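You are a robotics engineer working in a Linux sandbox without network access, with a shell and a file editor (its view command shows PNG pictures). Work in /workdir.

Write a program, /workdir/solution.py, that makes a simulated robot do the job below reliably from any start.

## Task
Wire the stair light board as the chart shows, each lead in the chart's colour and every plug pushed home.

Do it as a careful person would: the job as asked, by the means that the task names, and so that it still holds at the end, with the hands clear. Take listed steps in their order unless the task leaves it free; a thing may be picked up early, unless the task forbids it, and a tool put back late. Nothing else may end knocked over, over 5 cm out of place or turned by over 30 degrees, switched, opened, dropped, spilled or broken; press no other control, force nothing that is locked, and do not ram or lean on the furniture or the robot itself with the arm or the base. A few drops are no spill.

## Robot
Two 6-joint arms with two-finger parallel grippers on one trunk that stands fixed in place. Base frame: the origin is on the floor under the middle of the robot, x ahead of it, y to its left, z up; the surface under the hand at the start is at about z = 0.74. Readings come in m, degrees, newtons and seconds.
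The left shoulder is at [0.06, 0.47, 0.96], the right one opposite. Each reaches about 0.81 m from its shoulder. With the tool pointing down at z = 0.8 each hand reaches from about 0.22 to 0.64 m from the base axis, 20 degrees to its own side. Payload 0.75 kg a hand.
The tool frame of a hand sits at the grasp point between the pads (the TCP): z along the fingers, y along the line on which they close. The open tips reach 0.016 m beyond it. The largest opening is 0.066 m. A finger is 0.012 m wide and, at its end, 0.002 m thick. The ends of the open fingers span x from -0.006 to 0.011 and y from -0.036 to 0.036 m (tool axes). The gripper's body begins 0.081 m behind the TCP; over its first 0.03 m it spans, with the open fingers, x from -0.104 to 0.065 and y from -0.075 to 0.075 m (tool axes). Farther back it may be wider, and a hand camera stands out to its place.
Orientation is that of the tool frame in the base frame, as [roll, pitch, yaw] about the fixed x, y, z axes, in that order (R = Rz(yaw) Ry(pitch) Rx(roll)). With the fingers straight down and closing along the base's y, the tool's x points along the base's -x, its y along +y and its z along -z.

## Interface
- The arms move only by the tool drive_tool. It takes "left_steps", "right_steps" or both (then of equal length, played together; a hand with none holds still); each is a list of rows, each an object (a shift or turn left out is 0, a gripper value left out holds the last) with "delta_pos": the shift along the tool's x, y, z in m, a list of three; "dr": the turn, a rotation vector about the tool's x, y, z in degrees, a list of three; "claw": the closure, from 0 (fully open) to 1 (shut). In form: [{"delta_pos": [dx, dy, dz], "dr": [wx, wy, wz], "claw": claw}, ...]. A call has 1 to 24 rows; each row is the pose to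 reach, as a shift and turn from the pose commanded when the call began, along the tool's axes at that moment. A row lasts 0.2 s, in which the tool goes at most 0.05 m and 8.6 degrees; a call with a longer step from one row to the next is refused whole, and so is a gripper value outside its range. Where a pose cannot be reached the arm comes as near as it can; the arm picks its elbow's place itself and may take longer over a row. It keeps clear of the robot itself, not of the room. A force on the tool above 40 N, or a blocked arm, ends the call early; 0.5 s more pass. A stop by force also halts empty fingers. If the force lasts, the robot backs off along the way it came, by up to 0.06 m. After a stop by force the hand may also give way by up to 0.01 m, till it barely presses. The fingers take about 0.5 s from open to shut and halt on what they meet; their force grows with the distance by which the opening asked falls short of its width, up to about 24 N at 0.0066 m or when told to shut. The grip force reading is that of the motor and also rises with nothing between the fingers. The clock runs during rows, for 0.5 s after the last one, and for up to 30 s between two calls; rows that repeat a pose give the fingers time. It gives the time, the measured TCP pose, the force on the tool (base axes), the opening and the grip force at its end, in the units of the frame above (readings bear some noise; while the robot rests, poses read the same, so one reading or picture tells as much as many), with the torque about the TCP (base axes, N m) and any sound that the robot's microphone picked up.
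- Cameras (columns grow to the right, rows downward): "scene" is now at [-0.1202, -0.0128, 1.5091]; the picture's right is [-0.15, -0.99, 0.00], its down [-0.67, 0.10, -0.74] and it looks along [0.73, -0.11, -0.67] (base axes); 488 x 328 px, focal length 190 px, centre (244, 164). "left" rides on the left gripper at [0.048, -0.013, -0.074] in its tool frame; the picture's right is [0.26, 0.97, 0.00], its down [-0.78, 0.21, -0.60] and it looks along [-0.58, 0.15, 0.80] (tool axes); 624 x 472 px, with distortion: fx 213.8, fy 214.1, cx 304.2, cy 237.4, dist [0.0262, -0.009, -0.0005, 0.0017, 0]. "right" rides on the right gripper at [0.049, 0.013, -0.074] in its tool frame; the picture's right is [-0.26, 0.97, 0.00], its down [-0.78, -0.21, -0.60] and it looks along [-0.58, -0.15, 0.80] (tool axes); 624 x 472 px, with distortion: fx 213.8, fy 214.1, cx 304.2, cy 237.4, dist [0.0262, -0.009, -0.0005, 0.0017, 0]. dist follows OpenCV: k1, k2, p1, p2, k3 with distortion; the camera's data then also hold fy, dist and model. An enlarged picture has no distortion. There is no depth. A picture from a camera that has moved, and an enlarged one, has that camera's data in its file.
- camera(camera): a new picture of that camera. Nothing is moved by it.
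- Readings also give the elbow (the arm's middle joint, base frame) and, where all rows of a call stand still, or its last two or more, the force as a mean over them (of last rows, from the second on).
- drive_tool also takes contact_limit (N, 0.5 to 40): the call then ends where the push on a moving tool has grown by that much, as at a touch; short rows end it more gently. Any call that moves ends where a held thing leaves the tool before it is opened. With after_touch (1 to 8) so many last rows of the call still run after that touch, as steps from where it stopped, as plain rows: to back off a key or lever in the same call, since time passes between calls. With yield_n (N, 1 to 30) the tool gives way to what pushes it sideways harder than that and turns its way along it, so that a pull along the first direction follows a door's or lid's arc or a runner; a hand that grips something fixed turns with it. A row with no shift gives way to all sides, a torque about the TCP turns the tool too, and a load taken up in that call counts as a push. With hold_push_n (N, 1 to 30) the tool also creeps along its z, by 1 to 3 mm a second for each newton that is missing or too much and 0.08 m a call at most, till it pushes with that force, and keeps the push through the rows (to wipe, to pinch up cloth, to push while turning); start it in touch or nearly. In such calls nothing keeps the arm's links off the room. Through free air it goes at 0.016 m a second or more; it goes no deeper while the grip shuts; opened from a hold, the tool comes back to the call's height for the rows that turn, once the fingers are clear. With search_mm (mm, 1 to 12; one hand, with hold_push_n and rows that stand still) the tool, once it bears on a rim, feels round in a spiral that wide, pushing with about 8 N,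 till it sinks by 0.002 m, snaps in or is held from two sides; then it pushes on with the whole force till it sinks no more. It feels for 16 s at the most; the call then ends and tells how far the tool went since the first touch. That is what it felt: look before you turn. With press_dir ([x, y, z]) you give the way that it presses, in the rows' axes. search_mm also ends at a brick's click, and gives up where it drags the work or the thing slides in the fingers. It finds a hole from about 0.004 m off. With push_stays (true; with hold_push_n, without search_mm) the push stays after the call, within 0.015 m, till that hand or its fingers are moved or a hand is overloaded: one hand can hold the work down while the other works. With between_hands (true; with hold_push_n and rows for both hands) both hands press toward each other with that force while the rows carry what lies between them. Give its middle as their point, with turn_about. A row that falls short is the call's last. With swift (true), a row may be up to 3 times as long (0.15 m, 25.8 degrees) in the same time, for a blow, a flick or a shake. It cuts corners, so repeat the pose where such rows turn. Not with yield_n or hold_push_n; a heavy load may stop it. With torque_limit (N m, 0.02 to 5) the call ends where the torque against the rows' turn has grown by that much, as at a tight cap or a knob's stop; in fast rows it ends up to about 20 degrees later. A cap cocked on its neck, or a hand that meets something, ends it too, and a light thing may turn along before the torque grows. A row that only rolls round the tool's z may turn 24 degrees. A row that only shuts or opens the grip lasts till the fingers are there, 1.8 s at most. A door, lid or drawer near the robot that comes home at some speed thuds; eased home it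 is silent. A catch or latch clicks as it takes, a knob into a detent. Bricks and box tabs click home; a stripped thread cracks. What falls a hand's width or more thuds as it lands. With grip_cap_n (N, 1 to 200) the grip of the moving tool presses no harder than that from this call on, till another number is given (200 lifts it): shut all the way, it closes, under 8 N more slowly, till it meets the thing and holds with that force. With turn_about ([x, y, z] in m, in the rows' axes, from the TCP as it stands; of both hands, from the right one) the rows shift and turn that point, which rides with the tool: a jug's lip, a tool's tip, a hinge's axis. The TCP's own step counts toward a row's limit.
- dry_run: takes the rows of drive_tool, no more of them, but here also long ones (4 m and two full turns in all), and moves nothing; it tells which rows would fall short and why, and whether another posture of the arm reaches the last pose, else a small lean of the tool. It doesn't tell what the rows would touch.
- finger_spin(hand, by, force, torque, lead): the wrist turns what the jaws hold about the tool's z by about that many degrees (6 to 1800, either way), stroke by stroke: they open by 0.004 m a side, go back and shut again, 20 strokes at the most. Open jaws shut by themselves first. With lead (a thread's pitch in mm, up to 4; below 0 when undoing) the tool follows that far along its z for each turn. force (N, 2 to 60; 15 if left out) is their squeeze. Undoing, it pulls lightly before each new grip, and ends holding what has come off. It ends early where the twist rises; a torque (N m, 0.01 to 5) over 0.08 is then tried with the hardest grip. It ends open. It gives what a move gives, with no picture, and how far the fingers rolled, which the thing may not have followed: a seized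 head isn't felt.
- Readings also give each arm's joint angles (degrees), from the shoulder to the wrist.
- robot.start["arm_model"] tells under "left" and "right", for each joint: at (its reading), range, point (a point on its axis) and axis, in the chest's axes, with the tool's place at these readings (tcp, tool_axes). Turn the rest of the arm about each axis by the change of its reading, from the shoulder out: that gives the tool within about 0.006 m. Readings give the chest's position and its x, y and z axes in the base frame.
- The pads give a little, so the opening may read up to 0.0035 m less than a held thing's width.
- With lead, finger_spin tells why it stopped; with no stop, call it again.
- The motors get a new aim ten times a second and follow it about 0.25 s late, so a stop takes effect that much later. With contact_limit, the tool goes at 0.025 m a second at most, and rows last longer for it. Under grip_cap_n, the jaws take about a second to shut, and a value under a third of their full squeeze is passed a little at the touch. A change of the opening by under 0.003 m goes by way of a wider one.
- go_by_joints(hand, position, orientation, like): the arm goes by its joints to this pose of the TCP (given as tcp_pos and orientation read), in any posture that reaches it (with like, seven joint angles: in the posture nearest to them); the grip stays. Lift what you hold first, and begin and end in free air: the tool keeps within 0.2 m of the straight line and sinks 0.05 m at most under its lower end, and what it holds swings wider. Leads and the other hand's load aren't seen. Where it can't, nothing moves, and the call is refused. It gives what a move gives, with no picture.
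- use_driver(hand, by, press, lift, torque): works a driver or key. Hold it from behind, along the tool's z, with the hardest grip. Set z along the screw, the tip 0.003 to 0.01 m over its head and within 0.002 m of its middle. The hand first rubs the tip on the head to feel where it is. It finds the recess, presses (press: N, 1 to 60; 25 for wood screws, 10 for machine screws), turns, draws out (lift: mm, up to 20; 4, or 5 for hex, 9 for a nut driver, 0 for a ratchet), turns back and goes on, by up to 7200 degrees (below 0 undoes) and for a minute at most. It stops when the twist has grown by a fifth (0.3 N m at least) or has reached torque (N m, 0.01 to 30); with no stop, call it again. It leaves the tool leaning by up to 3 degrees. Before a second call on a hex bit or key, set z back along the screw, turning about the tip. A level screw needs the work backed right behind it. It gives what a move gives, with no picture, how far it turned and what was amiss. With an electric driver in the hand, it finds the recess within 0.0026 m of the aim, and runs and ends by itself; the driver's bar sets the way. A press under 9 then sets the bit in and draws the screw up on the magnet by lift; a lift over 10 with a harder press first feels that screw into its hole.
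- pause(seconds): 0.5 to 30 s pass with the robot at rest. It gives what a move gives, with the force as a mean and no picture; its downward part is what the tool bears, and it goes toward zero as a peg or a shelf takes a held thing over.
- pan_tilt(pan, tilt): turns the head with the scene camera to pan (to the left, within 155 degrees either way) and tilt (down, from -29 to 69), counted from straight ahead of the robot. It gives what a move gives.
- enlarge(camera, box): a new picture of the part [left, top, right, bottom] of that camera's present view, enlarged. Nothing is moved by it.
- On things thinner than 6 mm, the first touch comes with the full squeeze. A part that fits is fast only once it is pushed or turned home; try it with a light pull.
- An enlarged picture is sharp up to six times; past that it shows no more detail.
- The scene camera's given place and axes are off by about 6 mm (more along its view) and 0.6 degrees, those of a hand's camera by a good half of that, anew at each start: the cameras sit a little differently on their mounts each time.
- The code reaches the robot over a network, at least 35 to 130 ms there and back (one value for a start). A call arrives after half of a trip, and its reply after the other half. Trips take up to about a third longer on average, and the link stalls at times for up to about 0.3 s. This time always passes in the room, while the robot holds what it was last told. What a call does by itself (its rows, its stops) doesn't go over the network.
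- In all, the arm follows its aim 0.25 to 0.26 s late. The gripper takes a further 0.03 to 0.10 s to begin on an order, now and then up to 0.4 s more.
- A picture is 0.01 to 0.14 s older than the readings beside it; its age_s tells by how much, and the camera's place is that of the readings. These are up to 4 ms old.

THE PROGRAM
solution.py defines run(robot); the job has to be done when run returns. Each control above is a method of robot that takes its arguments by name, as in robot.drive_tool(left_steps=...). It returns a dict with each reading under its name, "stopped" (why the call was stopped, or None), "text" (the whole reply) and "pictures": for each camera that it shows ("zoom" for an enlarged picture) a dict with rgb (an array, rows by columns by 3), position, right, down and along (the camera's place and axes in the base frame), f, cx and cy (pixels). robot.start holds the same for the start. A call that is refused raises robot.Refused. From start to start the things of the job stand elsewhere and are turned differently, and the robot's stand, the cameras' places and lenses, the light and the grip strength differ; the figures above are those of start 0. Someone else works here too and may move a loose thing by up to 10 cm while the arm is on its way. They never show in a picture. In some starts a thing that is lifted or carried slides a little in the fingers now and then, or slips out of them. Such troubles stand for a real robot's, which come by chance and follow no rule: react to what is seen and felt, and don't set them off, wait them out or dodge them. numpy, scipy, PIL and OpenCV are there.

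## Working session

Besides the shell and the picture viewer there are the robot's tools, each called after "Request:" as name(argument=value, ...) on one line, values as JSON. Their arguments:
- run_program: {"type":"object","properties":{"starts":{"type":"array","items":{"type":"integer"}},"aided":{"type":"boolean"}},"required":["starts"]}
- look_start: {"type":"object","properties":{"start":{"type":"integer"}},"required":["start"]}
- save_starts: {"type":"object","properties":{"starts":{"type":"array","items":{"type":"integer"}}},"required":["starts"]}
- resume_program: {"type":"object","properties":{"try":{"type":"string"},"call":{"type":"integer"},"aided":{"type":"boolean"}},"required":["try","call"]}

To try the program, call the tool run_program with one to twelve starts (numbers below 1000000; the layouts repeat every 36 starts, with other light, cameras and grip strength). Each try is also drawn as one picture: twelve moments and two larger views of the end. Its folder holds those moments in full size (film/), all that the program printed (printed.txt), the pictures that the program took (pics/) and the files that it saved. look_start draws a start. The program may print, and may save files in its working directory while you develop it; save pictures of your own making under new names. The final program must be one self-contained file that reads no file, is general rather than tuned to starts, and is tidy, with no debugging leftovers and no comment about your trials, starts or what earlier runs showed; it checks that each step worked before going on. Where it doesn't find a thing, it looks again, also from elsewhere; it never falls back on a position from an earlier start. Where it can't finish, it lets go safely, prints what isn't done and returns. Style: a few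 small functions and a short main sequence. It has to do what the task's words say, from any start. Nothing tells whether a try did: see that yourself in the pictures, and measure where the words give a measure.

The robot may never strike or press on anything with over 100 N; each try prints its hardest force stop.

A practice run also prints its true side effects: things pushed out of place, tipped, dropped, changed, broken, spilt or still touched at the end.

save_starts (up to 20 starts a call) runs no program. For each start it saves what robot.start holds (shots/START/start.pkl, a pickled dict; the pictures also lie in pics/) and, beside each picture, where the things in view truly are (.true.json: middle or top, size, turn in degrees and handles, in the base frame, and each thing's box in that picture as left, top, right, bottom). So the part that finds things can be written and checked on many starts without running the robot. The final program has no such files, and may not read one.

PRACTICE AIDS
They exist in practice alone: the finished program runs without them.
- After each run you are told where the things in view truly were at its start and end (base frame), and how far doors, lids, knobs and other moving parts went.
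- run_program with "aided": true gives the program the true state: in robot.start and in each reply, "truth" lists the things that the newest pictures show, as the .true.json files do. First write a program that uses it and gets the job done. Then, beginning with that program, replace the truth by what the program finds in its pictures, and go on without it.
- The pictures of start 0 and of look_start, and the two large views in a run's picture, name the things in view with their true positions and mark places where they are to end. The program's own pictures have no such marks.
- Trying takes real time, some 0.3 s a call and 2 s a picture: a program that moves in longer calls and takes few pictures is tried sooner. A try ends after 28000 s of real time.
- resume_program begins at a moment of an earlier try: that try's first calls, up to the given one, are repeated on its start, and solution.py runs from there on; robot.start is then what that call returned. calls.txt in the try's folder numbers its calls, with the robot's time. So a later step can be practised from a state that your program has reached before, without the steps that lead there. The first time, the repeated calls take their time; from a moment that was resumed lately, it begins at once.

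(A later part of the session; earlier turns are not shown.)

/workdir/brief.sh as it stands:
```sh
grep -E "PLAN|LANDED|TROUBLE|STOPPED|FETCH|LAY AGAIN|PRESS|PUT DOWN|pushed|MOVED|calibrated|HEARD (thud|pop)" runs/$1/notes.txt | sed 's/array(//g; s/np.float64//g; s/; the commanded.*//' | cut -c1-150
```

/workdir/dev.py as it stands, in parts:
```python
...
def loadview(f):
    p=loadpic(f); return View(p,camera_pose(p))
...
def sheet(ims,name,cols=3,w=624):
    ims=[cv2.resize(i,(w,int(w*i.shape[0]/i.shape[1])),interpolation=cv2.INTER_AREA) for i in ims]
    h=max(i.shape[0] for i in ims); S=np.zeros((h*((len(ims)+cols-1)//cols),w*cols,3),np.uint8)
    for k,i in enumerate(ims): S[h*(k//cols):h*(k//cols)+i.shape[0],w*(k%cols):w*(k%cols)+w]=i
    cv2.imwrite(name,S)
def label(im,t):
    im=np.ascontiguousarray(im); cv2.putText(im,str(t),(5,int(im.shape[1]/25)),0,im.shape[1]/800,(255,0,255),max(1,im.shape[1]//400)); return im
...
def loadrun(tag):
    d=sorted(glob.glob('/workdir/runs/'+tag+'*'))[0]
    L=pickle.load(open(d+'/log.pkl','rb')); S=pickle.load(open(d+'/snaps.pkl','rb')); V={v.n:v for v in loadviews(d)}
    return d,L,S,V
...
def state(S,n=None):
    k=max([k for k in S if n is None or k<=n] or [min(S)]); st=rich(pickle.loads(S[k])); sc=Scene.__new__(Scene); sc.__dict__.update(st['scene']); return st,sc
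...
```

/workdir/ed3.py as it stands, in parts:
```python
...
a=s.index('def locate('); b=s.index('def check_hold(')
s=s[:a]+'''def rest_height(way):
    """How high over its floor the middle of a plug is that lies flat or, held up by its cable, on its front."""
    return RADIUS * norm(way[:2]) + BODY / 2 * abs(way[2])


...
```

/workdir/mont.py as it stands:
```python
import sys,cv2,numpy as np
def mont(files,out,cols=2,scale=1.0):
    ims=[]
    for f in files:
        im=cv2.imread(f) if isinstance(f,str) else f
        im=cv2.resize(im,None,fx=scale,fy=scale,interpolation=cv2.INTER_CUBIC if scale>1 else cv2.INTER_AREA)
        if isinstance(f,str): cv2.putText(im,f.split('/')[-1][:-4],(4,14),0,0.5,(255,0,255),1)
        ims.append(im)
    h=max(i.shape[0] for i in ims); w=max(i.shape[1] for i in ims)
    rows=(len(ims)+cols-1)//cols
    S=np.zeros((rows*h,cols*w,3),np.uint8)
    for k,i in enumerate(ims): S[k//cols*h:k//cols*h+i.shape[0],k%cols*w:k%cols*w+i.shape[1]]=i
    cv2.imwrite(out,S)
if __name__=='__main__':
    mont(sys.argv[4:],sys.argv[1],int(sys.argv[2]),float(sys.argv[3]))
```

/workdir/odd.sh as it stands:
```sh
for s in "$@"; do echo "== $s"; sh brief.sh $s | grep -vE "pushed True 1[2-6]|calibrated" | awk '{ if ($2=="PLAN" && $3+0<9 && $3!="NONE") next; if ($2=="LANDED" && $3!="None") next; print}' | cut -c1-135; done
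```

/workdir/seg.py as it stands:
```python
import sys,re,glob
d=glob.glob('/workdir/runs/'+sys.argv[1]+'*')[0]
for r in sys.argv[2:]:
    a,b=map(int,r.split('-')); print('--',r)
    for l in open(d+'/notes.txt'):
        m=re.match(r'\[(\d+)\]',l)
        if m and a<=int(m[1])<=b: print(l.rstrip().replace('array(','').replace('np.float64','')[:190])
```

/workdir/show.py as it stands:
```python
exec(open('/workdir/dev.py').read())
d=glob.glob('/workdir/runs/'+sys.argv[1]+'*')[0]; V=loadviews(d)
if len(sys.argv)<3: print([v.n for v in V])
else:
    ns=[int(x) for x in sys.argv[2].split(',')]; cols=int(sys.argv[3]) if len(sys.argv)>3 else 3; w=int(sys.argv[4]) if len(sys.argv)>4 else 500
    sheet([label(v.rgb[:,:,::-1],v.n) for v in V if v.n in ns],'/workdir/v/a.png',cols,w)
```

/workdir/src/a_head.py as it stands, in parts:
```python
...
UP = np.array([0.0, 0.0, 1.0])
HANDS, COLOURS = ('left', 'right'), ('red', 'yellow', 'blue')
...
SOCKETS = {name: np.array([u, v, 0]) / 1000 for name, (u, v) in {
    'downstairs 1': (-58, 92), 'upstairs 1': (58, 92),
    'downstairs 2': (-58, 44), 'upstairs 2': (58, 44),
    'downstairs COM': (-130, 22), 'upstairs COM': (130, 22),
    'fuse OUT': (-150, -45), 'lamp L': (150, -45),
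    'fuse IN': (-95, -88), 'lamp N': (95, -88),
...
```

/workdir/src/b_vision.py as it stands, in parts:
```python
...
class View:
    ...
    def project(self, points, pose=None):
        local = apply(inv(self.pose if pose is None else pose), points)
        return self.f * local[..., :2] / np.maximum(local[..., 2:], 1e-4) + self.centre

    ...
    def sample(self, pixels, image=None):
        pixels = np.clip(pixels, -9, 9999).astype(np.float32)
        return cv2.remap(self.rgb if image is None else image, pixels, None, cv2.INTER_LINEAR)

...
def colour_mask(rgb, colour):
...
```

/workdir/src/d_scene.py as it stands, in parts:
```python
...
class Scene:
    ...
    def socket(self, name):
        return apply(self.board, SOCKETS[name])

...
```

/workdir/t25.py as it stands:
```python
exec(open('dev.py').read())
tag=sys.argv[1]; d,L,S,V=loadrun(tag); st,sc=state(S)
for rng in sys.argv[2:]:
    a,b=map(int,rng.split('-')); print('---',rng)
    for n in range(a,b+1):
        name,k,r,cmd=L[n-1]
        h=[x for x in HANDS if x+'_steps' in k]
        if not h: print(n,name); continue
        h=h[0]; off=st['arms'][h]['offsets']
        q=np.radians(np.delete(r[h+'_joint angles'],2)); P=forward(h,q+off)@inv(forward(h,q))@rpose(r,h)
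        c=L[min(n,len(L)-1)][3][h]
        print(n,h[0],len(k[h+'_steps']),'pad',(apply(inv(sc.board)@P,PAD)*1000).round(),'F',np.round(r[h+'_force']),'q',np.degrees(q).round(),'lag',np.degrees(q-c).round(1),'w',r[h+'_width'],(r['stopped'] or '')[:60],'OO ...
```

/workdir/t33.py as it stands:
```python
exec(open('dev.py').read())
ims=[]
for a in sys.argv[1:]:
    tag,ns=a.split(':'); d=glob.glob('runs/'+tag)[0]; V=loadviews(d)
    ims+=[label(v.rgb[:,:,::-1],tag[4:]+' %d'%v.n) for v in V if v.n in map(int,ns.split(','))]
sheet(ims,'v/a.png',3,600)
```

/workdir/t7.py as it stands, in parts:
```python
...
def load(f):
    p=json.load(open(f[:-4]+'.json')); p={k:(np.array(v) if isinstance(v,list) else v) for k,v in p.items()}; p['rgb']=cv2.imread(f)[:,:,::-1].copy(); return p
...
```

```bash
cd /workdir && cat > t37.py <<'E'
exec(open('dev.py').read())
tag=sys.argv[1]; n=int(sys.argv[2]); d,L,S,V=loadrun(tag); st,sc=state(S,n)
ims=[]
for k in (n,n+1,n+2):
    v=V[k]; im=cv2.resize(v.rgb[:,:,::-1],None,fx=2,fy=2,interpolation=cv2.INTER_CUBIC)
    for s in SOCKETS:
        for p in v.project(sc.socket(s)+np.outer([0.006,0.028],UP)): cv2.circle(im,tuple(np.round(2*p+.5).astype(int)),2,(0,255,0),-1)
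    ims.append(im)
for s in SOCKETS:
    print(s,[round(float(np.max([colour_mask(V[k].sample(V[k].project(sc.socket(s)+np.outer(np.linspace(.006,.028,12),UP))[None]),c) for c in COLOURS],axis=0).mean()),2) for k in (n,n+1,n+2)])
sheet(ims,'v/a.png',2,900)
E
python3 t37.py 024_start29 596
```

```text
downstairs 1 [1.0, 0.42, 0.0]
upstairs 1 [1.0, 0.0, 0.83]
downstairs 2 [1.0, 1.0, 0.08]
upstairs 2 [0.58, 0.83, 1.0]
downstairs COM [1.0, 1.0, 0.0]
upstairs COM [1.0, 0.33, 1.0]
fuse OUT [1.0, 1.0, 0.5]
lamp L [1.0, 0.83, 1.0]
fuse IN [1.0, 1.0, 1.0]
lamp N [1.0, 1.0, 1.0]
supply L [1.0, 1.0, 1.0]
supply N [1.0, 1.0, 1.0]
```

View /workdir/v/a.png

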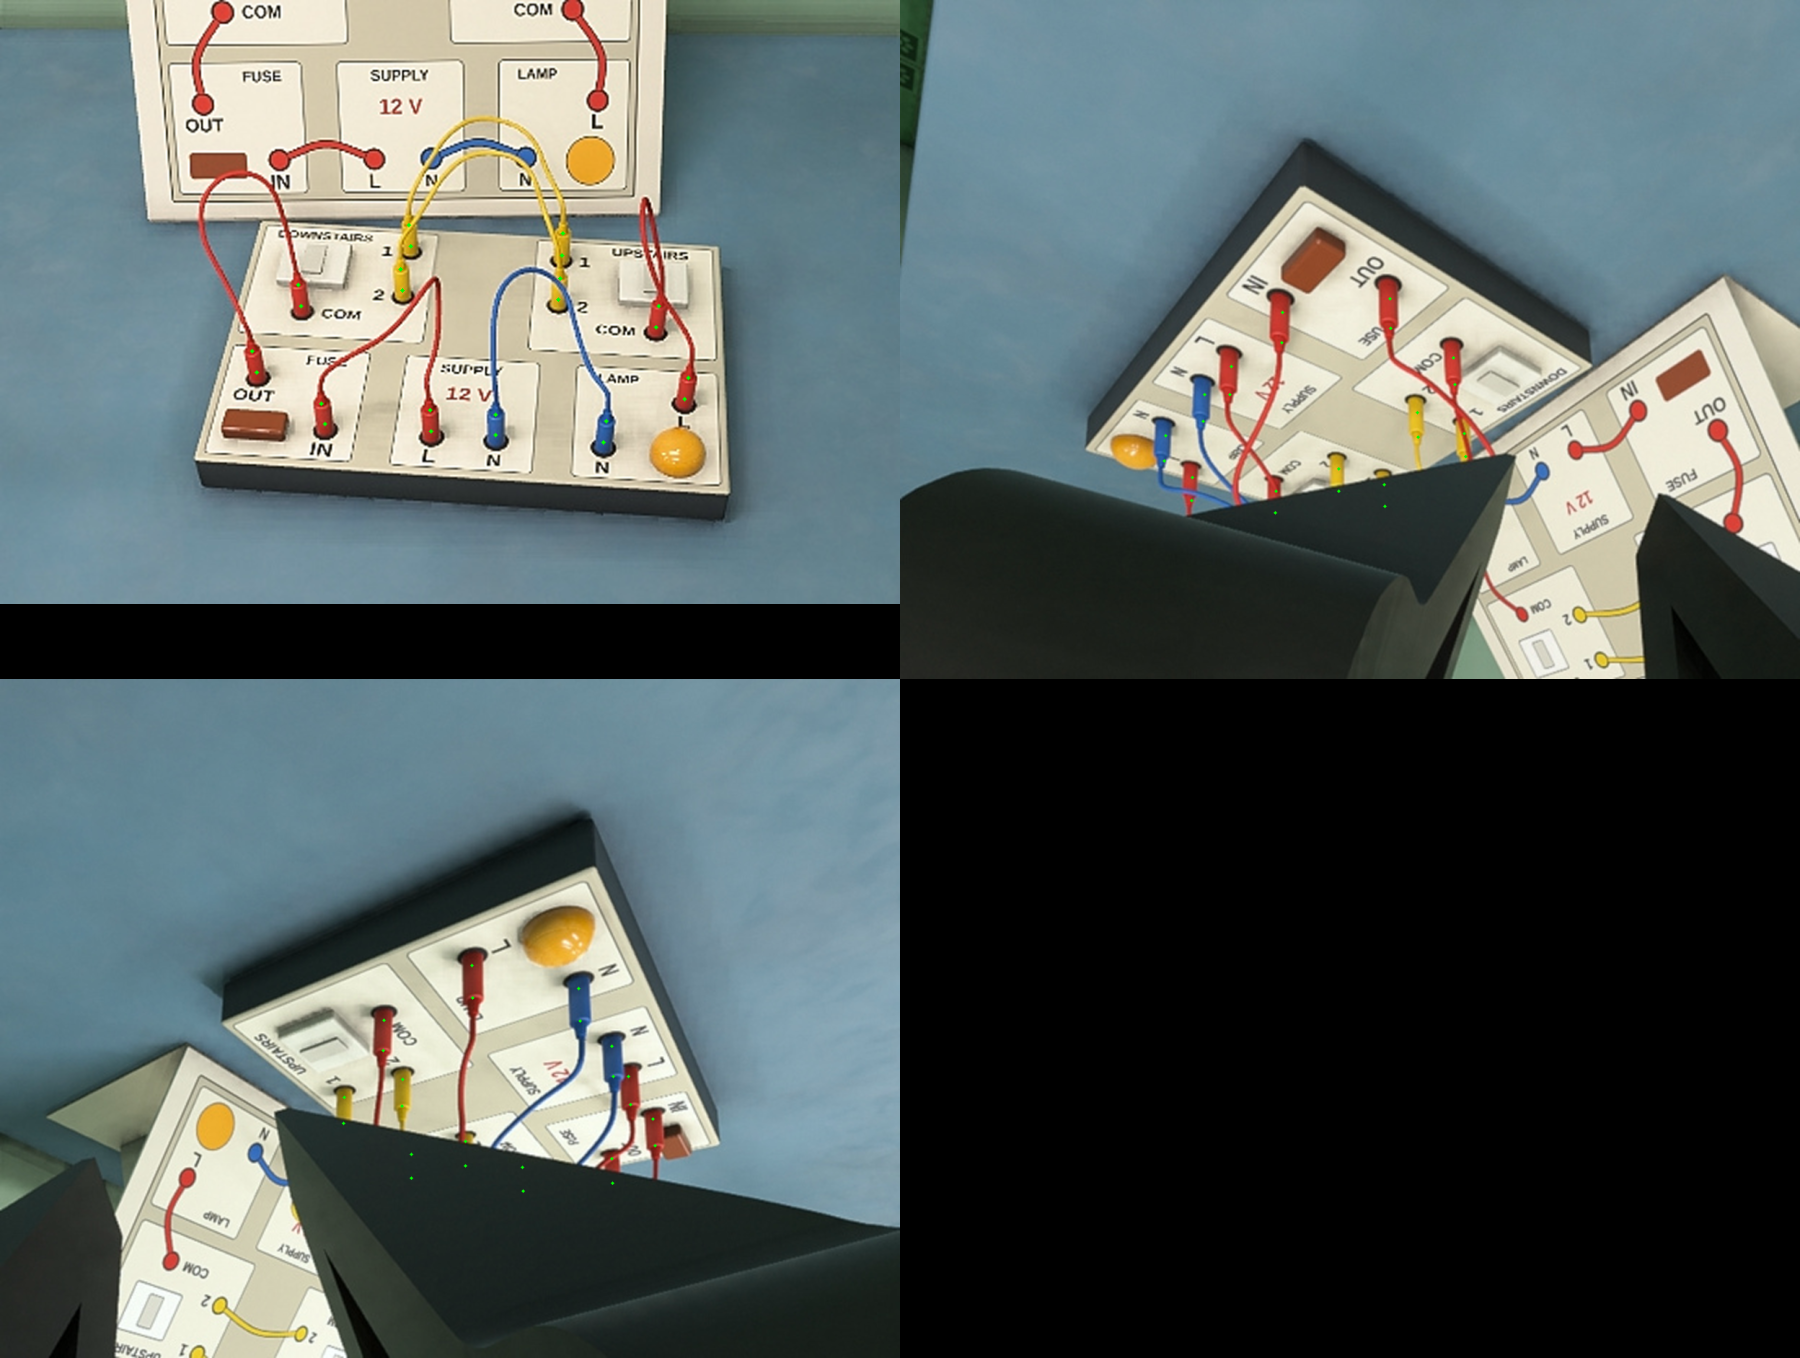

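```bash
cd /workdir && sh odd.sh 024_start33 024_start10; python3 seg.py 024_start33 100-135 365-395; ls shots | head -50 | tr '\n' ' '
```

```text
== 024_start33
[118] TROUBLE the plug does not come out
[121] PUT DOWN 4.6 right [ 0.471 -0.146  0.783] th100 g0 (0.1)
[378] pushed False -0.1
[381] TROUBLE the blue plug has slipped in the fingers
[383] PUT DOWN 3.6 right [ 0.328 -0.2    0.746] th80 g0 (0.1)
[388] HEARD thud, thud
[412] PLAN NONE
[412] TROUBLE no blue lead is within reach
[434] PLAN NONE
[434] TROUBLE no blue lead is within reach
[456] PLAN NONE
[456] TROUBLE no blue lead is within reach
[478] PLAN NONE
[478] TROUBLE no blue lead is within reach
[500] PLAN NONE
[500] TROUBLE no blue lead is within reach
    if sum('TROUBLE' in n for n in NOTES) >= MAXTROUBLE or len(LOG) > MAXCALLS: raise SystemError('dev limit')
== 024_start10
[57] STOPPED stopped in row 10 (right hand): the held thing left the tool
[57] HEARD thud, thud
[57] TROUBLE stopped in row 10 (right hand): the held thing left the tool
[64] board 0.98 14.0 MOVED
[78] STOPPED stopped in row 11 (right hand): the held thing left the tool
[78] HEARD thud
[78] TROUBLE stopped in row 11 (right hand): the held thing left the tool
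[85] board 0.98 26.1 MOVED
[197] TROUBLE the socket is not where it was seen
[199] PUT DOWN 2.3 right [ 0.423 -0.228  0.78 ] th100 g0 (0.1)
[209] board 0.9 18.9 MOVED
[212] PLAN 9.3 right [ 0.397 -0.208  0.78 ] th70 g0 (6.9) -> upstairs 2 b50 sw15 (1.9) L[-26. -35.]
[255] PLAN 10.3 right [ 0.489 -0.094  0.78 ] th80 g8 (1.2) -> downstairs 2 b40 sw15 (1.1)
[265] TROUBLE the fingers did not get round the plug
[273] PLAN 11.1 right [ 0.491 -0.111  0.78 ] th90 g8 (1.1) -> downstairs 2 b40 sw15 (1.1)
[464] pushed False 1.8
[466] TROUBLE the blue plug did not go into supply N
[468] PUT DOWN 3.7 right [ 0.438 -0.222  0.78 ] th80 g0 (0.1)
[551] pushed False 2.1
[561] pushed False 2.1
[574] pushed False 2.8
-- 100-135
[101] held [ 7.8  0.8 11.4] th 100 piv [ 5.1 -1.8] [0.92, 0.9, 0.88] TRUE d[-1. -1.  1.] z0.803 tilt 43/44
[101] socket [ 0.5  0.3 -0.3] 1.0 tip [-1.   3.5  8.9]
[102] over [ 1.2 -0.4  2.8] [-0.9 -0.4 -0. ]
[103] set in [2.8 0.1 0.3] TRUE d[-1. -0.  1.] z0.795 tilt 46/45
[104] set in [ 3.9  1.1 -0.6] TRUE d[-1.  0.  1.] z0.794 tilt 47/44
[105] set in [-0.3  0.4 -3.3] TRUE d[-0. -0.  0.] z0.792 tilt 48/44
[113] vaulted -0.5
[114] held [-5.6 -0.3 13.1] th 89 piv [-8.1 -2.6] [0.34, 0.26, 0.32, 0.72, 0.68, 0.66] TRUE d[ 5.  0. -1.] z0.795 tilt 5/36
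[114] stood [-11.5  -2.4  -2.9] 35.0
[115] pull 0 [-0.6 -0.4  0.1] [14.3, 11.7, -12.3]
[116] pull 4 [-0.9 -0.7  0.3] [15.8, 15.7, -16.4]
[117] pull 10 [-1.  -0.6  0.5] [16.0, 14.3, -21.2]
[118] pull 14 [-1.3 -0.8  1.8] [10.5, 9.8, -21.1]
[118] TROUBLE the plug does not come out
[119] pull 0 [-0.7 -0.2  0.8] [14.4, 13.0, -11.7]
[120] pull 4 [ 0.2  0.6 11.4] [8.3, 8.2, -7.2]
[121] pull 10 [ 4.8  3.4 40.4] [6.6, 5.8, -7.1]
[121] PUT DOWN 4.6 right [ 0.471 -0.146  0.783] th100 g0 (0.1)
[132] board 0.97 0.0
[135] snap 11 loose 1 standing 1 home t 181.0
[135] LANDED ([ 41.8, -16.4,   6. ]), (109.8), (-43.0))
[135] PLAN 4.1 right [ 0.508 -0.128  0.783] th90 g0 (0.5) -> downstairs 1 b50 sw-15 (1.2)
-- 365-395
[366] over [-1.1 -1.8  1.9] [ 0.6  0.8 -0. ]
[367] set in [ 1. -0.  1.] TRUE d[-0.  1.  1.] z0.802 tilt 4/16
[368] set in [1.8 1.2 0.7] TRUE d[-1.  2.  0.] z0.802 tilt 4/16
[369] set in [2.9 2.3 0.5] TRUE d[-1.  2.  0.] z0.802 tilt 3/16
[374] vaulted 1.1
[375] held [-3.8  0.7 10.3] th 56 piv [-5.3 -3.4] [0.65, 0.26, 0.63, 0.25, 0.25, 0.48, 0.57, 0.59, 0.39, 0.5, 0.33, 0.2, 0.22, 0.24, 0.23, 0.08, 0.57, 0.59, 0.41, 0.51, 0.31] TRUE d[-0.  1. 
[375] stood [ 0.  -1.6  0.6] 1.0
[376] push 1 [ 1.1  0.5 24.1] -0.4 [-4.6, -4.2, 9.7] TRUE d[-1.  1.  1.] z0.802 tilt 4/1
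[377] push 4 [ 1.4  0.6 23.8] -0.1 [-8.2, -7.4, 13.1] TRUE d[-1.  1.  1.] z0.802 tilt 4/0
[378] held [-3.9  0.6 10.5] th 57 piv [-5.4 -3.5] [0.61, 0.61, 0.59, 0.53, 0.57, 0.42, 0.49, 0.33, 0.2, 0.23, 0.2, 0.2, 0.12, 0.53, 0.36, 0.46, 0.4, 0.33] TRUE d[ 1.  1. -0.] z0.802 tilt 4/2
[378] pushed False -0.1
[379] pull 0 [-1.1  1.6  4.1] [6.1, 4.7, -7.8]
[380] pull 4 [ 1.4  0.6 13.7] [3.0, 3.0, -8.4]
[381] held [-4.   0.6 10.7] th 58 piv [-5.4 -3.7] [0.57, 0.55, 0.57, 0.49, 0.51, 0.49, 0.46, 0.22, 0.13, 0.13, 0.15, 0.12, 0.19, 0.47, 0.35, 0.49, 0.31, 0.22] TRUE d[1. 0. 0.] z0.816 tilt 4/
[381] socket [-0.3 -0.5  0.2] 1.0 tip [ 2.9  1.2 13.7]
[381] TROUBLE the blue plug has slipped in the fingers
[382] pull 0 [-0.4  0.5  4.3] [5.7, 5.4, -8.3]
[383] pull 4 [-0.4  0.8 13.1] [2.3, 2.3, -7.8]
[383] PUT DOWN 3.6 right [ 0.328 -0.2    0.746] th80 g0 (0.1)
[388] HEARD thud, thud
[393] board 0.91 0.0
0 1 10 11 12 13 14 15 16 17 18 19 2 20 21 22 23 24 25 26 27 28 29 3 30 31 32 33 34 35 4 5 6 7 8 9 
```

```bash
cd /workdir && python3 seg.py 024_start33 335-366;  python3 t33.py 024_start33:363,365,375,381,391,392,393,394; ls shots/0 shots/0/*
```

```text
-- 335-366
[340] at grasp [-2.4  1.5  0.6]
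[341] gripped 0.0106 [ 8.7  0.  11.4] th 90 piv [ 6.2 -1. ]
[344] hang ([[]], 'mate side', (41.8), 'trail', (101.0))
[347] held [ 8.4  0.6 12.9] th 91 piv [ 5.8 -2.5] [0.65, 0.61, 0.6, 0.54, 0.48, 0.33, 0.24, 0.37, 0.4, 0.5, 0.25, 0.25, 0.34, 0.32, 0.26, 0.23, 0.28, 0.28] TRUE d[0. 1. 0.] z0.807 tilt 37/36
[347] socket [ 0.2  0.4 -0.4] 1.0 tip [-0.3  0.8 10.4]
[348] over [1.3 0.9 4.3] [-0.5 -0.9 -0. ]
[349] set in [ 0.8  2.1 -1.5] TRUE d[-0.  2.  1.] z0.795 tilt 37/36
[350] set in [ 0.9  2.2 -1.8] TRUE d[-1.  2.  1.] z0.795 tilt 37/36
[351] set in [ 0.4  2.2 -1.7] TRUE d[-1.  2.  1.] z0.795 tilt 37/35
[358] vaulted -0.4
[359] held [ 0.3  0.7 12.7] th 40 piv [ 0.2 -3.1] [0.42, 0.33, 0.54, 0.42, 0.38, 0.4, 0.34, 0.37, 0.35, 0.31, 0.56, 0.08, 0.19, 0.14, 0.1, 0.16, 0.46, 0.46, 0.59, 0.33, 0.56] TRUE d[ 0.  1. 
[359] stood [ 3.8  6.9 -4.1] 15.0
[360] pull 0 [ 0.3 -0.4  4.4] [5.2, 4.0, -8.3]
[361] pull 4 [ 1.3  1.2 13.4] [5.5, 3.1, -7.3]
[363] held [ 0.1  0.7 13. ] th 39 piv [ 0.4 -3.4] [0.65, 0.63, 0.65, 0.57, 0.49, 0.55, 0.49, 0.34, 0.28, 0.26, 0.48, 0.29, 0.49, 0.57, 0.49, 0.53, 0.49, 0.33] TRUE d[ 1.  1. -1.] z0.813 tilt
[363] socket [ 0.7  0.6 -0.2] 1.0 tip [ 0.1  0.1 11.4]
[366] over [-1.1 -1.8  1.9] [ 0.6  0.8 -0. ]
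shots/0/start.pkl

shots/0:
pics
start.pkl

shots/0/pics:
000_left.json
000_left.png
000_left.true.json
000_right.json
000_right.png
000_right.true.json
000_scene.json
000_scene.png
000_scene.true.json
```

View /workdir/v/a.png

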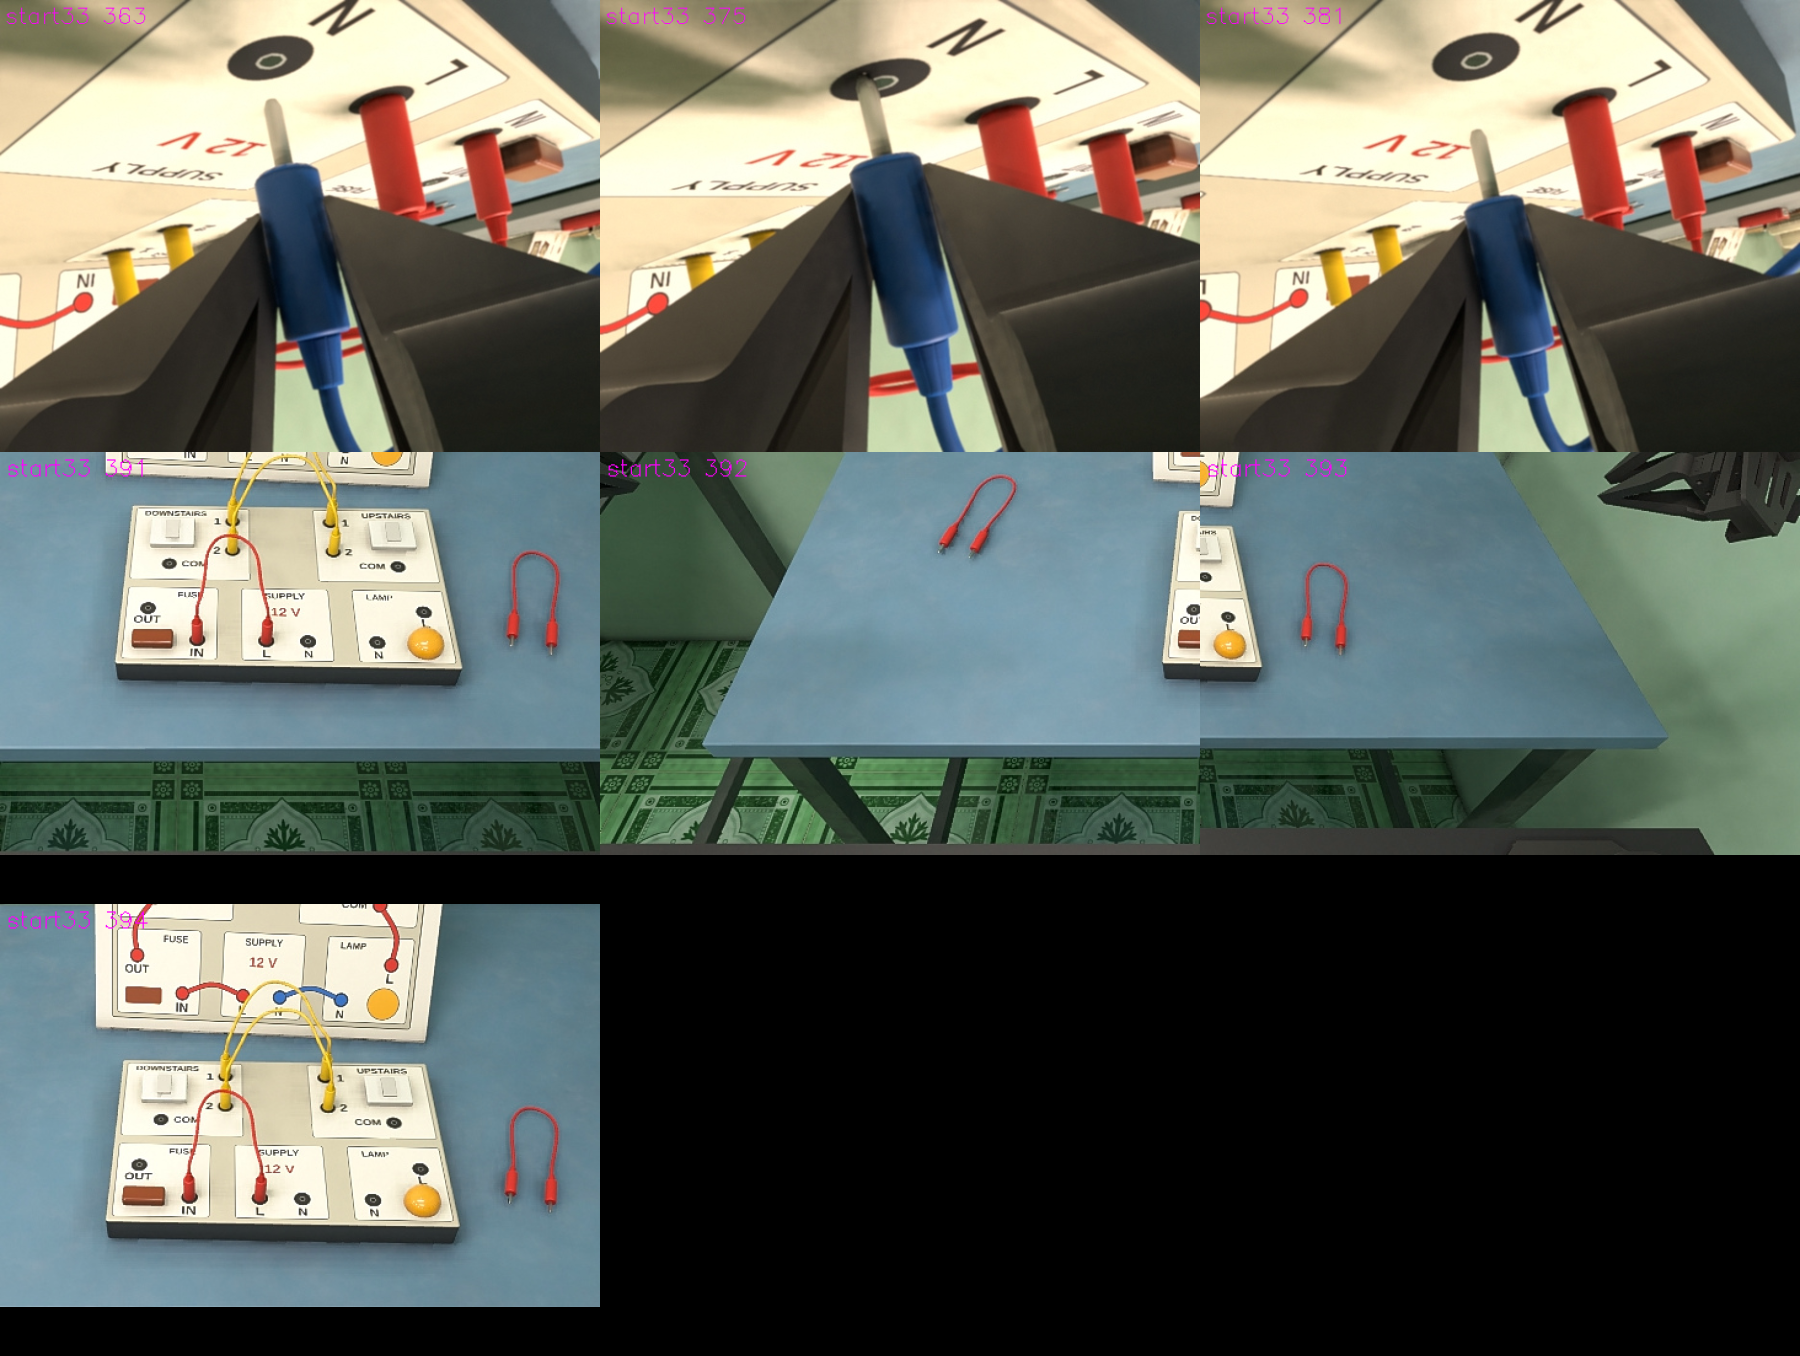

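```bash
cd /workdir && python3 - <<'E'
import json
d=json.load(open('shots/33/pics/000_scene.true.json'))
for t in (d if isinstance(d,list) else d.get('things',d)): print(str(t)[:200])
E
cat > t38.py <<'E'
exec(open('dev.py').read())
ims=[]
for s in range(36):
    v=loadview(f'shots/{s}/pics/000_scene.png')
    x,y=np.meshgrid(np.arange(0.7,0.1,-0.004),np.arange(0.75,-0.75,-0.004),indexing='ij')
    im=v.sample(v.project(np.dstack([x,y,0*x+0.74])))[:,:,::-1].copy()
    for xx in (0.2,0.3): im[int((0.7-xx)/0.004),::4]=(0,0,255)
    ims.append(label(im,s))
sheet(ims,'v/a.png',5,375)
E
python3 t38.py
```

```text
{'name': 'red lead', 'centre': [0.536, 0.172, 0.743], 'corners': [[0.577, 0.155, 0.742], [0.578, 0.189, 0.742], [0.48, 0.194, 0.746], [0.479, 0.153, 0.746]], 'top_z': 0.746, 'box': [214, 109, 227, 127
{'name': 'red plug', 'centre': [0.455, 0.195, 0.746], 'size': [0.012, 0.012, 0.053], 'yaw': -91.0, 'tilt': 90, 'foot_top_z': [0.74, 0.752]}
{'name': 'red plug', 'centre': [0.455, 0.153, 0.746], 'size': [0.012, 0.012, 0.053], 'yaw': -91.0, 'tilt': 90, 'foot_top_z': [0.74, 0.752]}
{'name': 'red lead', 'centre': [0.553, -0.382, 0.743], 'corners': [[0.598, -0.378, 0.742], [0.504, -0.346, 0.746], [0.492, -0.386, 0.746], [0.588, -0.41, 0.742]], 'top_z': 0.746, 'box': [342, 114, 356
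{'name': 'red plug', 'centre': [0.481, -0.339, 0.746], 'size': [0.012, 0.012, 0.053], 'yaw': -107.0, 'tilt': 90, 'foot_top_z': [0.74, 0.752]}
{'name': 'red plug', 'centre': [0.469, -0.379, 0.746], 'size': [0.012, 0.012, 0.053], 'yaw': -107.0, 'tilt': 90, 'foot_top_z': [0.74, 0.752]}
{'name': 'yellow lead', 'centre': [0.546, 0.299, 0.743], 'corners': [[0.589, 0.293, 0.742], [0.579, 0.326, 0.742], [0.486, 0.3, 0.746], [0.499, 0.261, 0.746]], 'top_z': 0.746, 'box': [186, 106, 199, 1
{'name': 'yellow plug', 'centre': [0.463, 0.292, 0.746], 'size': [0.012, 0.012, 0.053], 'yaw': -71.0, 'tilt': 90, 'foot_top_z': [0.74, 0.752]}
{'name': 'yellow plug', 'centre': [0.476, 0.253, 0.746], 'size': [0.012, 0.012, 0.053], 'yaw': -71.0, 'tilt': 90, 'foot_top_z': [0.74, 0.752]}
{'name': 'yellow lead', 'centre': [0.684, -0.304, 0.743], 'corners': [[0.727, -0.323, 0.742], [0.721, -0.288, 0.742], [0.621, -0.294, 0.746], [0.638, -0.332, 0.746]], 'top_z': 0.746}
{'name': 'yellow plug', 'centre': [0.599, -0.303, 0.746], 'size': [0.012, 0.012, 0.053], 'yaw': -67.0, 'tilt': 90, 'foot_top_z': [0.74, 0.752]}
{'name': 'yellow plug', 'centre': [0.615, -0.342, 0.746], 'size': [0.012, 0.012, 0.053], 'yaw': -67.0, 'tilt': 90, 'foot_top_z': [0.74, 0.752]}
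{'name': 'red lead', 'centre': [0.705, 0.351, 0.743], 'corners': [[0.753, 0.355, 0.742], [0.654, 0.384, 0.746], [0.646, 0.343, 0.746], [0.742, 0.326, 0.742]], 'top_z': 0.746}
{'name': 'red plug', 'centre': [0.63, 0.389, 0.746], 'size': [0.012, 0.012, 0.053], 'yaw': -102.0, 'tilt': 90, 'foot_top_z': [0.74, 0.752]}
{'name': 'red plug', 'centre': [0.622, 0.348, 0.746], 'size': [0.012, 0.012, 0.053], 'yaw': -102.0, 'tilt': 90, 'foot_top_z': [0.74, 0.752]}
{'name': 'blue lead', 'centre': [0.692, -0.44, 0.743], 'corners': [[0.736, -0.429, 0.742], [0.72, -0.404, 0.742], [0.634, -0.456, 0.746], [0.659, -0.49, 0.746]], 'top_z': 0.746, 'box': [348, 94, 370, 
```

View /workdir/v/a.png

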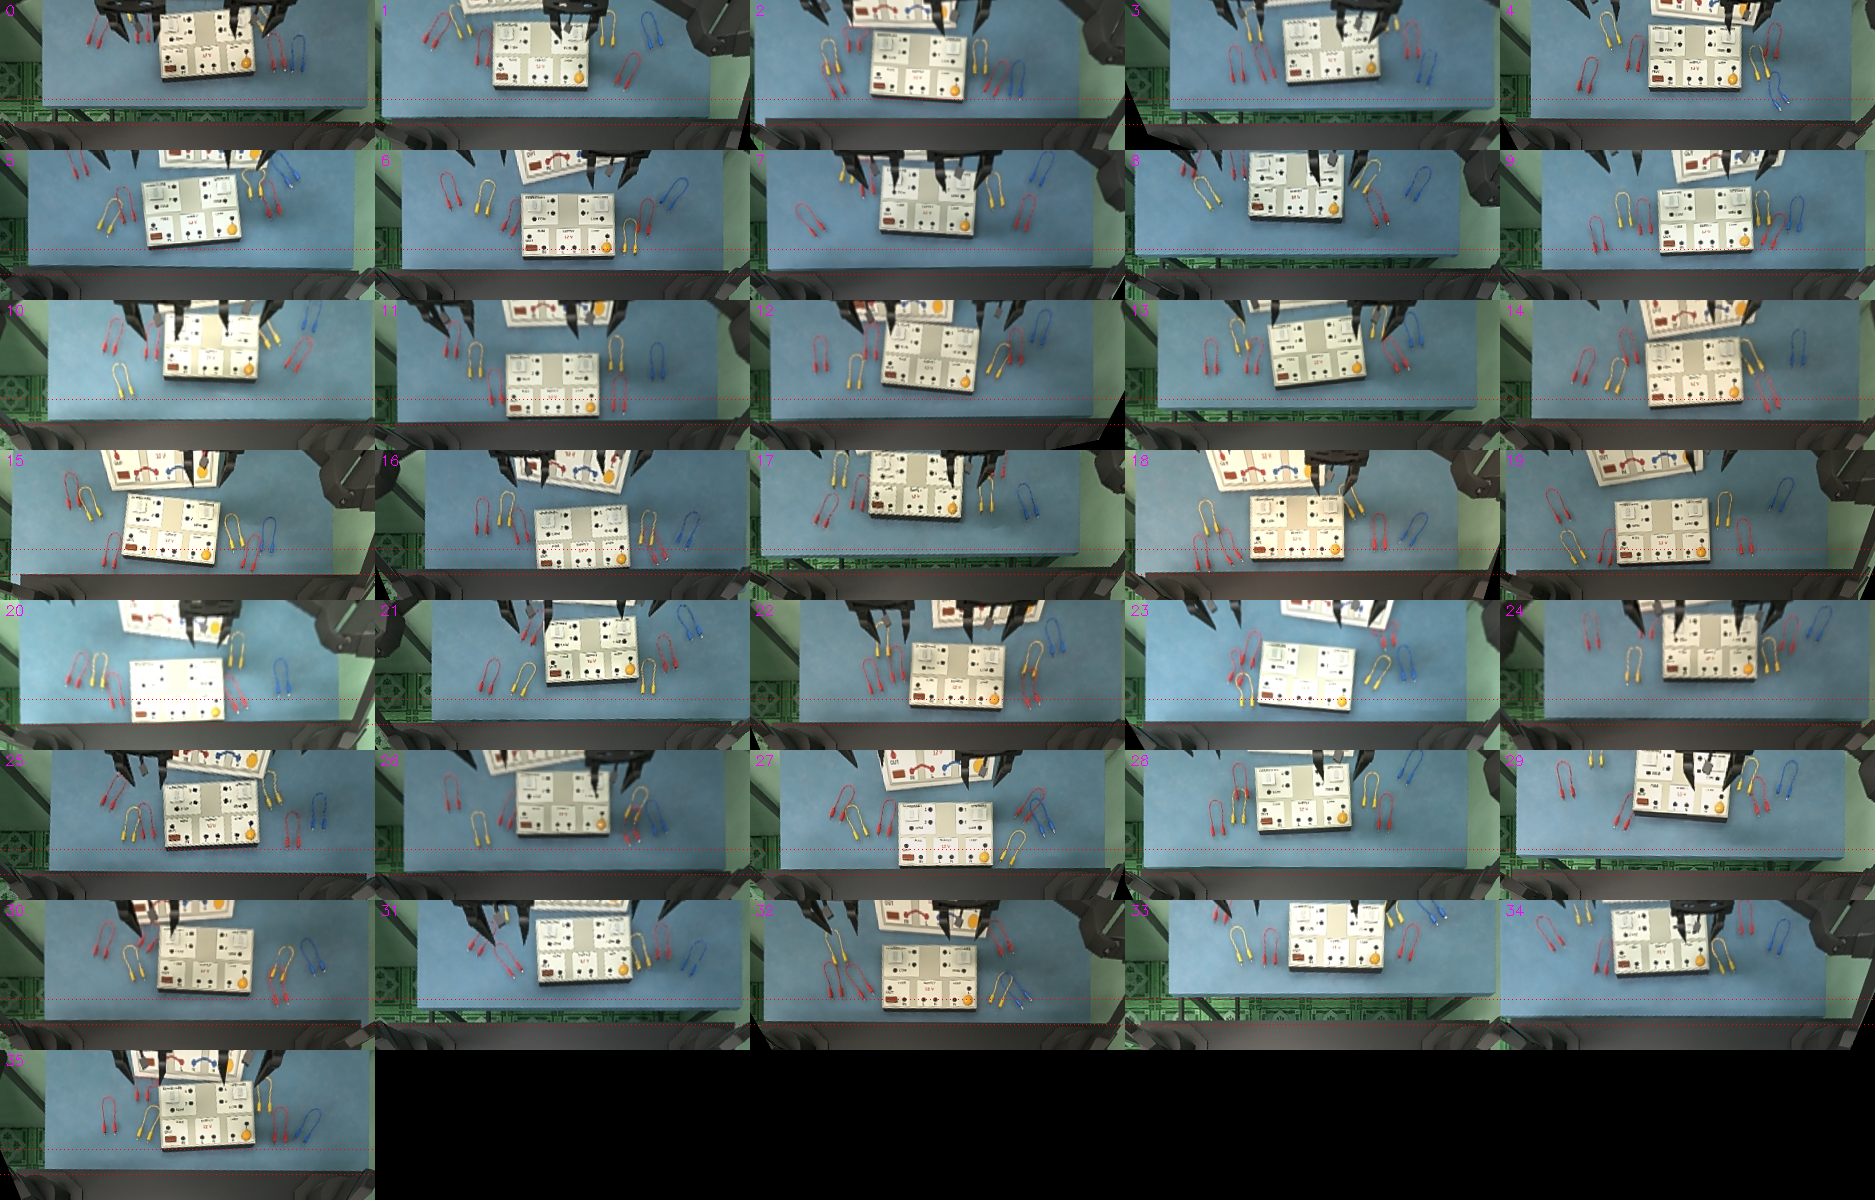

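```bash
cd /workdir && python3 seg.py 024_start10 46-90 186-200; python3 show.py 024_start10 | cut -c1-400; cat t32.py
```

```text
-- 46-90
[46] board 0.99 0.0
[49] snap 12 loose 0 standing 0 home t 67.2
[49] PLAN 3.8 right [ 0.536 -0.343  0.746] th80 g0 (0.3) -> upstairs 1 b55 sw15 (2.9) L[-11.   0.]
[52] locate [ 1.  -1.7 -3.7] [-0.89 -0.45 -0.01] 0.98 TRUE d[-5. -5. -4.] z0.746 tilt 90/89
[55] at grasp [-0.2 -0.3  0.3]
[56] gripped 0.0111 [ 7.4  0.  11.7] th 80 piv [ 5.  -0.3]
[57] STOPPED stopped in row 10 (right hand): the held thing left the tool; the commanded pose is now the measured one
[57] HEARD thud, thud
[57] TROUBLE stopped in row 10 (right hand): the held thing left the tool; the commanded pose is now the measured one
[64] board 0.98 14.0 MOVED
[67] snap 12 loose 0 standing 0 home t 102.5
[67] PLAN 3.4 right [ 0.478 -0.336  0.746] th70 g0 (0.5) -> upstairs 1 b55 sw15 (2.6) L[-7. -3.]
[70] locate [-0.4 -0.2 -2.9] [-0.98  0.2  -0.07] 0.96 TRUE d[-5. -5. -4.] z0.747 tilt 87/86
[76] at grasp [ 0.  -0.6  1.1]
[77] gripped 0.0107 [ 7.3  0.  13.4] th 70 piv [ 5.4 -1.1]
[78] STOPPED stopped in row 11 (right hand): the held thing left the tool; the commanded pose is now the measured one
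[78] HEARD thud
[78] TROUBLE stopped in row 11 (right hand): the held thing left the tool; the commanded pose is now the measured one
[85] board 0.98 26.1 MOVED
[88] snap 10 loose 0 standing 0 home t 136.2
[88] PLAN 4.0 left [0.328 0.275 0.746] th70 g0 (0.3) -> downstairs 1 b55 sw0 (3.4) L[30. 18.]
-- 186-200
[187] locate [ 0.1 -0.  -0.7] [-0.69 -0.47 -0.54] 0.96 TRUE d[-5. -5. -3.] z0.755 tilt 57/57
[189] locate [-0.5 -0.1  0.9] [-0.68 -0.47 -0.57] 0.92 TRUE d[-5. -5. -2.] z0.755 tilt 57/55
[191] at grasp [-0.5  0.8  0.3]
[192] gripped 0.0109 [ 8.  -0.  11.8] th 70 piv [5.6 0.6]
[194] hang ([[[  42.,  -10., -259.])]], 'mate side', (-18.1), 'trail', (85.0))
[197] held [-3.  -0.7 10.6] th 96 piv [-5.4  0.5] [0.13, 0.09, 0.1, 0.03, 0.06, 0.04, 0.03, 0.06, 0.0, 0.03, -0.03, -0.01, -0.08, 0.22, 0.32, 0.19, 0.42, 0.06] TRUE d[ 3. -2.  6.] z0.814 til
[197] socket [-1.3  1.3  0. ] 0.12 tip [-1.  -6.1 27.8]
[197] TROUBLE the socket is not where it was seen
[198] pull 0 [ 0.1 -1.   2.4] [6.7, 5.5, -7.0]
[199] pull 4 [ 1.6 -0.5 12.9] [6.1, 2.6, -6.1]
[199] PUT DOWN 2.3 right [ 0.423 -0.228  0.78 ] th100 g0 (0.1)
[5, 7, 9, 11, 13, 15, 17, 19, 21, 23, 25, 27, 29, 31, 33, 35, 37, 39, 40, 43, 44, 45, 46, 47, 48, 49, 52, 62, 63, 64, 65, 66, 67, 70, 83, 84, 85, 86, 87, 88, 91, 100, 109, 119, 120, 121, 122, 123, 124, 127, 138, 151, 161, 162, 163, 164, 165, 166, 168, 171, 175, 178, 181, 185, 187, 189, 197, 207, 208, 209, 210, 211, 212, 216, 218, 220, 233, 240, 250, 251, 252, 253, 254, 255, 258, 268, 269, 270, 271
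import re,glob,sys,numpy as np
rows=[]
for d in sorted(glob.glob('runs/'+sys.argv[1]+'*')):
    g=None
    for l in open(d+'/notes.txt'):
        if ' gripped ' in l: g=float(re.search(r'th (-?\d+)',l)[1]); first=True; kind='2nd'
        if ' hang ' in l: kind='1st'
        if '] held ' in l and g is not None and first:
            first=False; th=float(re.search(r'th (-?\d+)',l)[1]); m=re.search(r'TRUE d\[(.*?)\] z\S+ tilt (\d+)/(\d+)',l)
            sh=max(map(float,re.search(r'\] \[([^\]]*)\] (TRUE|$)',l.rstrip()+' ')[1].split(','))) if m else 0
            if m and np.linalg.norm([float(x) for x in m[1].split()])<15:
                rows.append((d[5:],l.split(']')[0][1:],kind,g,th,float(m[2])-float(m[3]),sh))
for k in ('1st','2nd'):
    R=np.array([r[3:] for r in rows if r[2]==k and r[3]>56])
    print(k,len(R),'fit err (true-est)',R[:,2].mean().round(1),R[:,2].std().round(1),' true-gripped',(R[:,1]+R[:,2]-R[:,0]).mean().round(1),(R[:,1]+R[:,2]-R[:,0]).std().round(1))
    print(sorted(R[:,2].astype(int).tolist())); print(sorted((R[:,1]+R[:,2]-R[:,0]).astype(int).tolist()))
for r in rows:
    if abs(r[5])>4: print(r)
```

```bash
cd /workdir && python3 t33.py 024_start10:44,46,52,62,64,70,83,85,197; python3 t25.py 024_start10 55-58 77-79 192-196
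```

```text
--- 55-58
55 r 3 pad [222. 139. -31.] F [ 2. -0.  3.] q [ 14.  52.  67.   3.  69. -10.] lag [-0.1  0.4 -0.1 -0.1  0.2  0. ] w 0.0202  
56 r 1 pad [222. 139. -32.] F [-0. -0.  4.] q [ 14.  52.  68.   3.  69. -10.] lag [-0.1  0.5  0.  -0.1  0.2  0.1] w 0.0111  
57 r 24 pad [215. 151. 218.] F [3. 1. 2.] q [ 14.  38.  43.   3. 102. -12.] lag [0. 0. 0. 0. 0. 0.] w 0.0 stopped in row 10 (right hand): the held thing left the tool 
58 r 1 pad [215. 150. 217.] F [-5. -0. -5.] q [ 15.  38.  43.   3. 102. -12.] lag [0.1 1.1 0.6 0.  0.  0. ] w 0.0  
--- 77-79
77 r 1 pad [232.  80. -30.] F [-2. -0. -0.] q [12. 46. 81. 13. 67. 22.] lag [ 0.1  1.6  0.6  0.2 -0.2 -0.1] w 0.0107  
78 r 24 pad [224.  95. 235.] F [4. 1. 2.] q [ 12.  30.  55.  13. 105.  27.] lag [0. 0. 0. 0. 0. 0.] w 0.0 stopped in row 11 (right hand): the held thing left the tool 
79 r 1 pad [224.  95. 234.] F [ 5.  1. -0.] q [ 12.  30.  55.  13. 105.  27.] lag [ 0.   1.   0.3 -0.2  0.   0. ] w 0.0  
--- 192-196
192 r 1 pad [191.  69. -17.] F [-7. -2.  4.] q [ 19.  31. 107.  14.  27. -20.] lag [-0.2  0.4  0.5  0.2  0.2 -0.2] w 0.0109  
193 r 20 pad [-17. -78. 349.] F [ 0. -0.  3.] q [54.  3. 85. -6. 46. 21.] lag [ 0.   0.5  0.   0.4  0.6 -0.4] w 0.0109  
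194 pause
195 r 20 pad [43. 64. 53.] F [-7. -3.  4.] q [ 34.  29. 110.   4.  -9.   1.] lag [-0.   0.3  0.7 -1.2  0.7  1.3] w 0.0109  
196 r 1 pad [41. 67. 44.] F [-5. -4.  6.] q [ 34.  31. 109.   6. -11.  -1.] lag [-0.2  0.2  0.7  0.   0.8 -0.1] w 0.0109  
```

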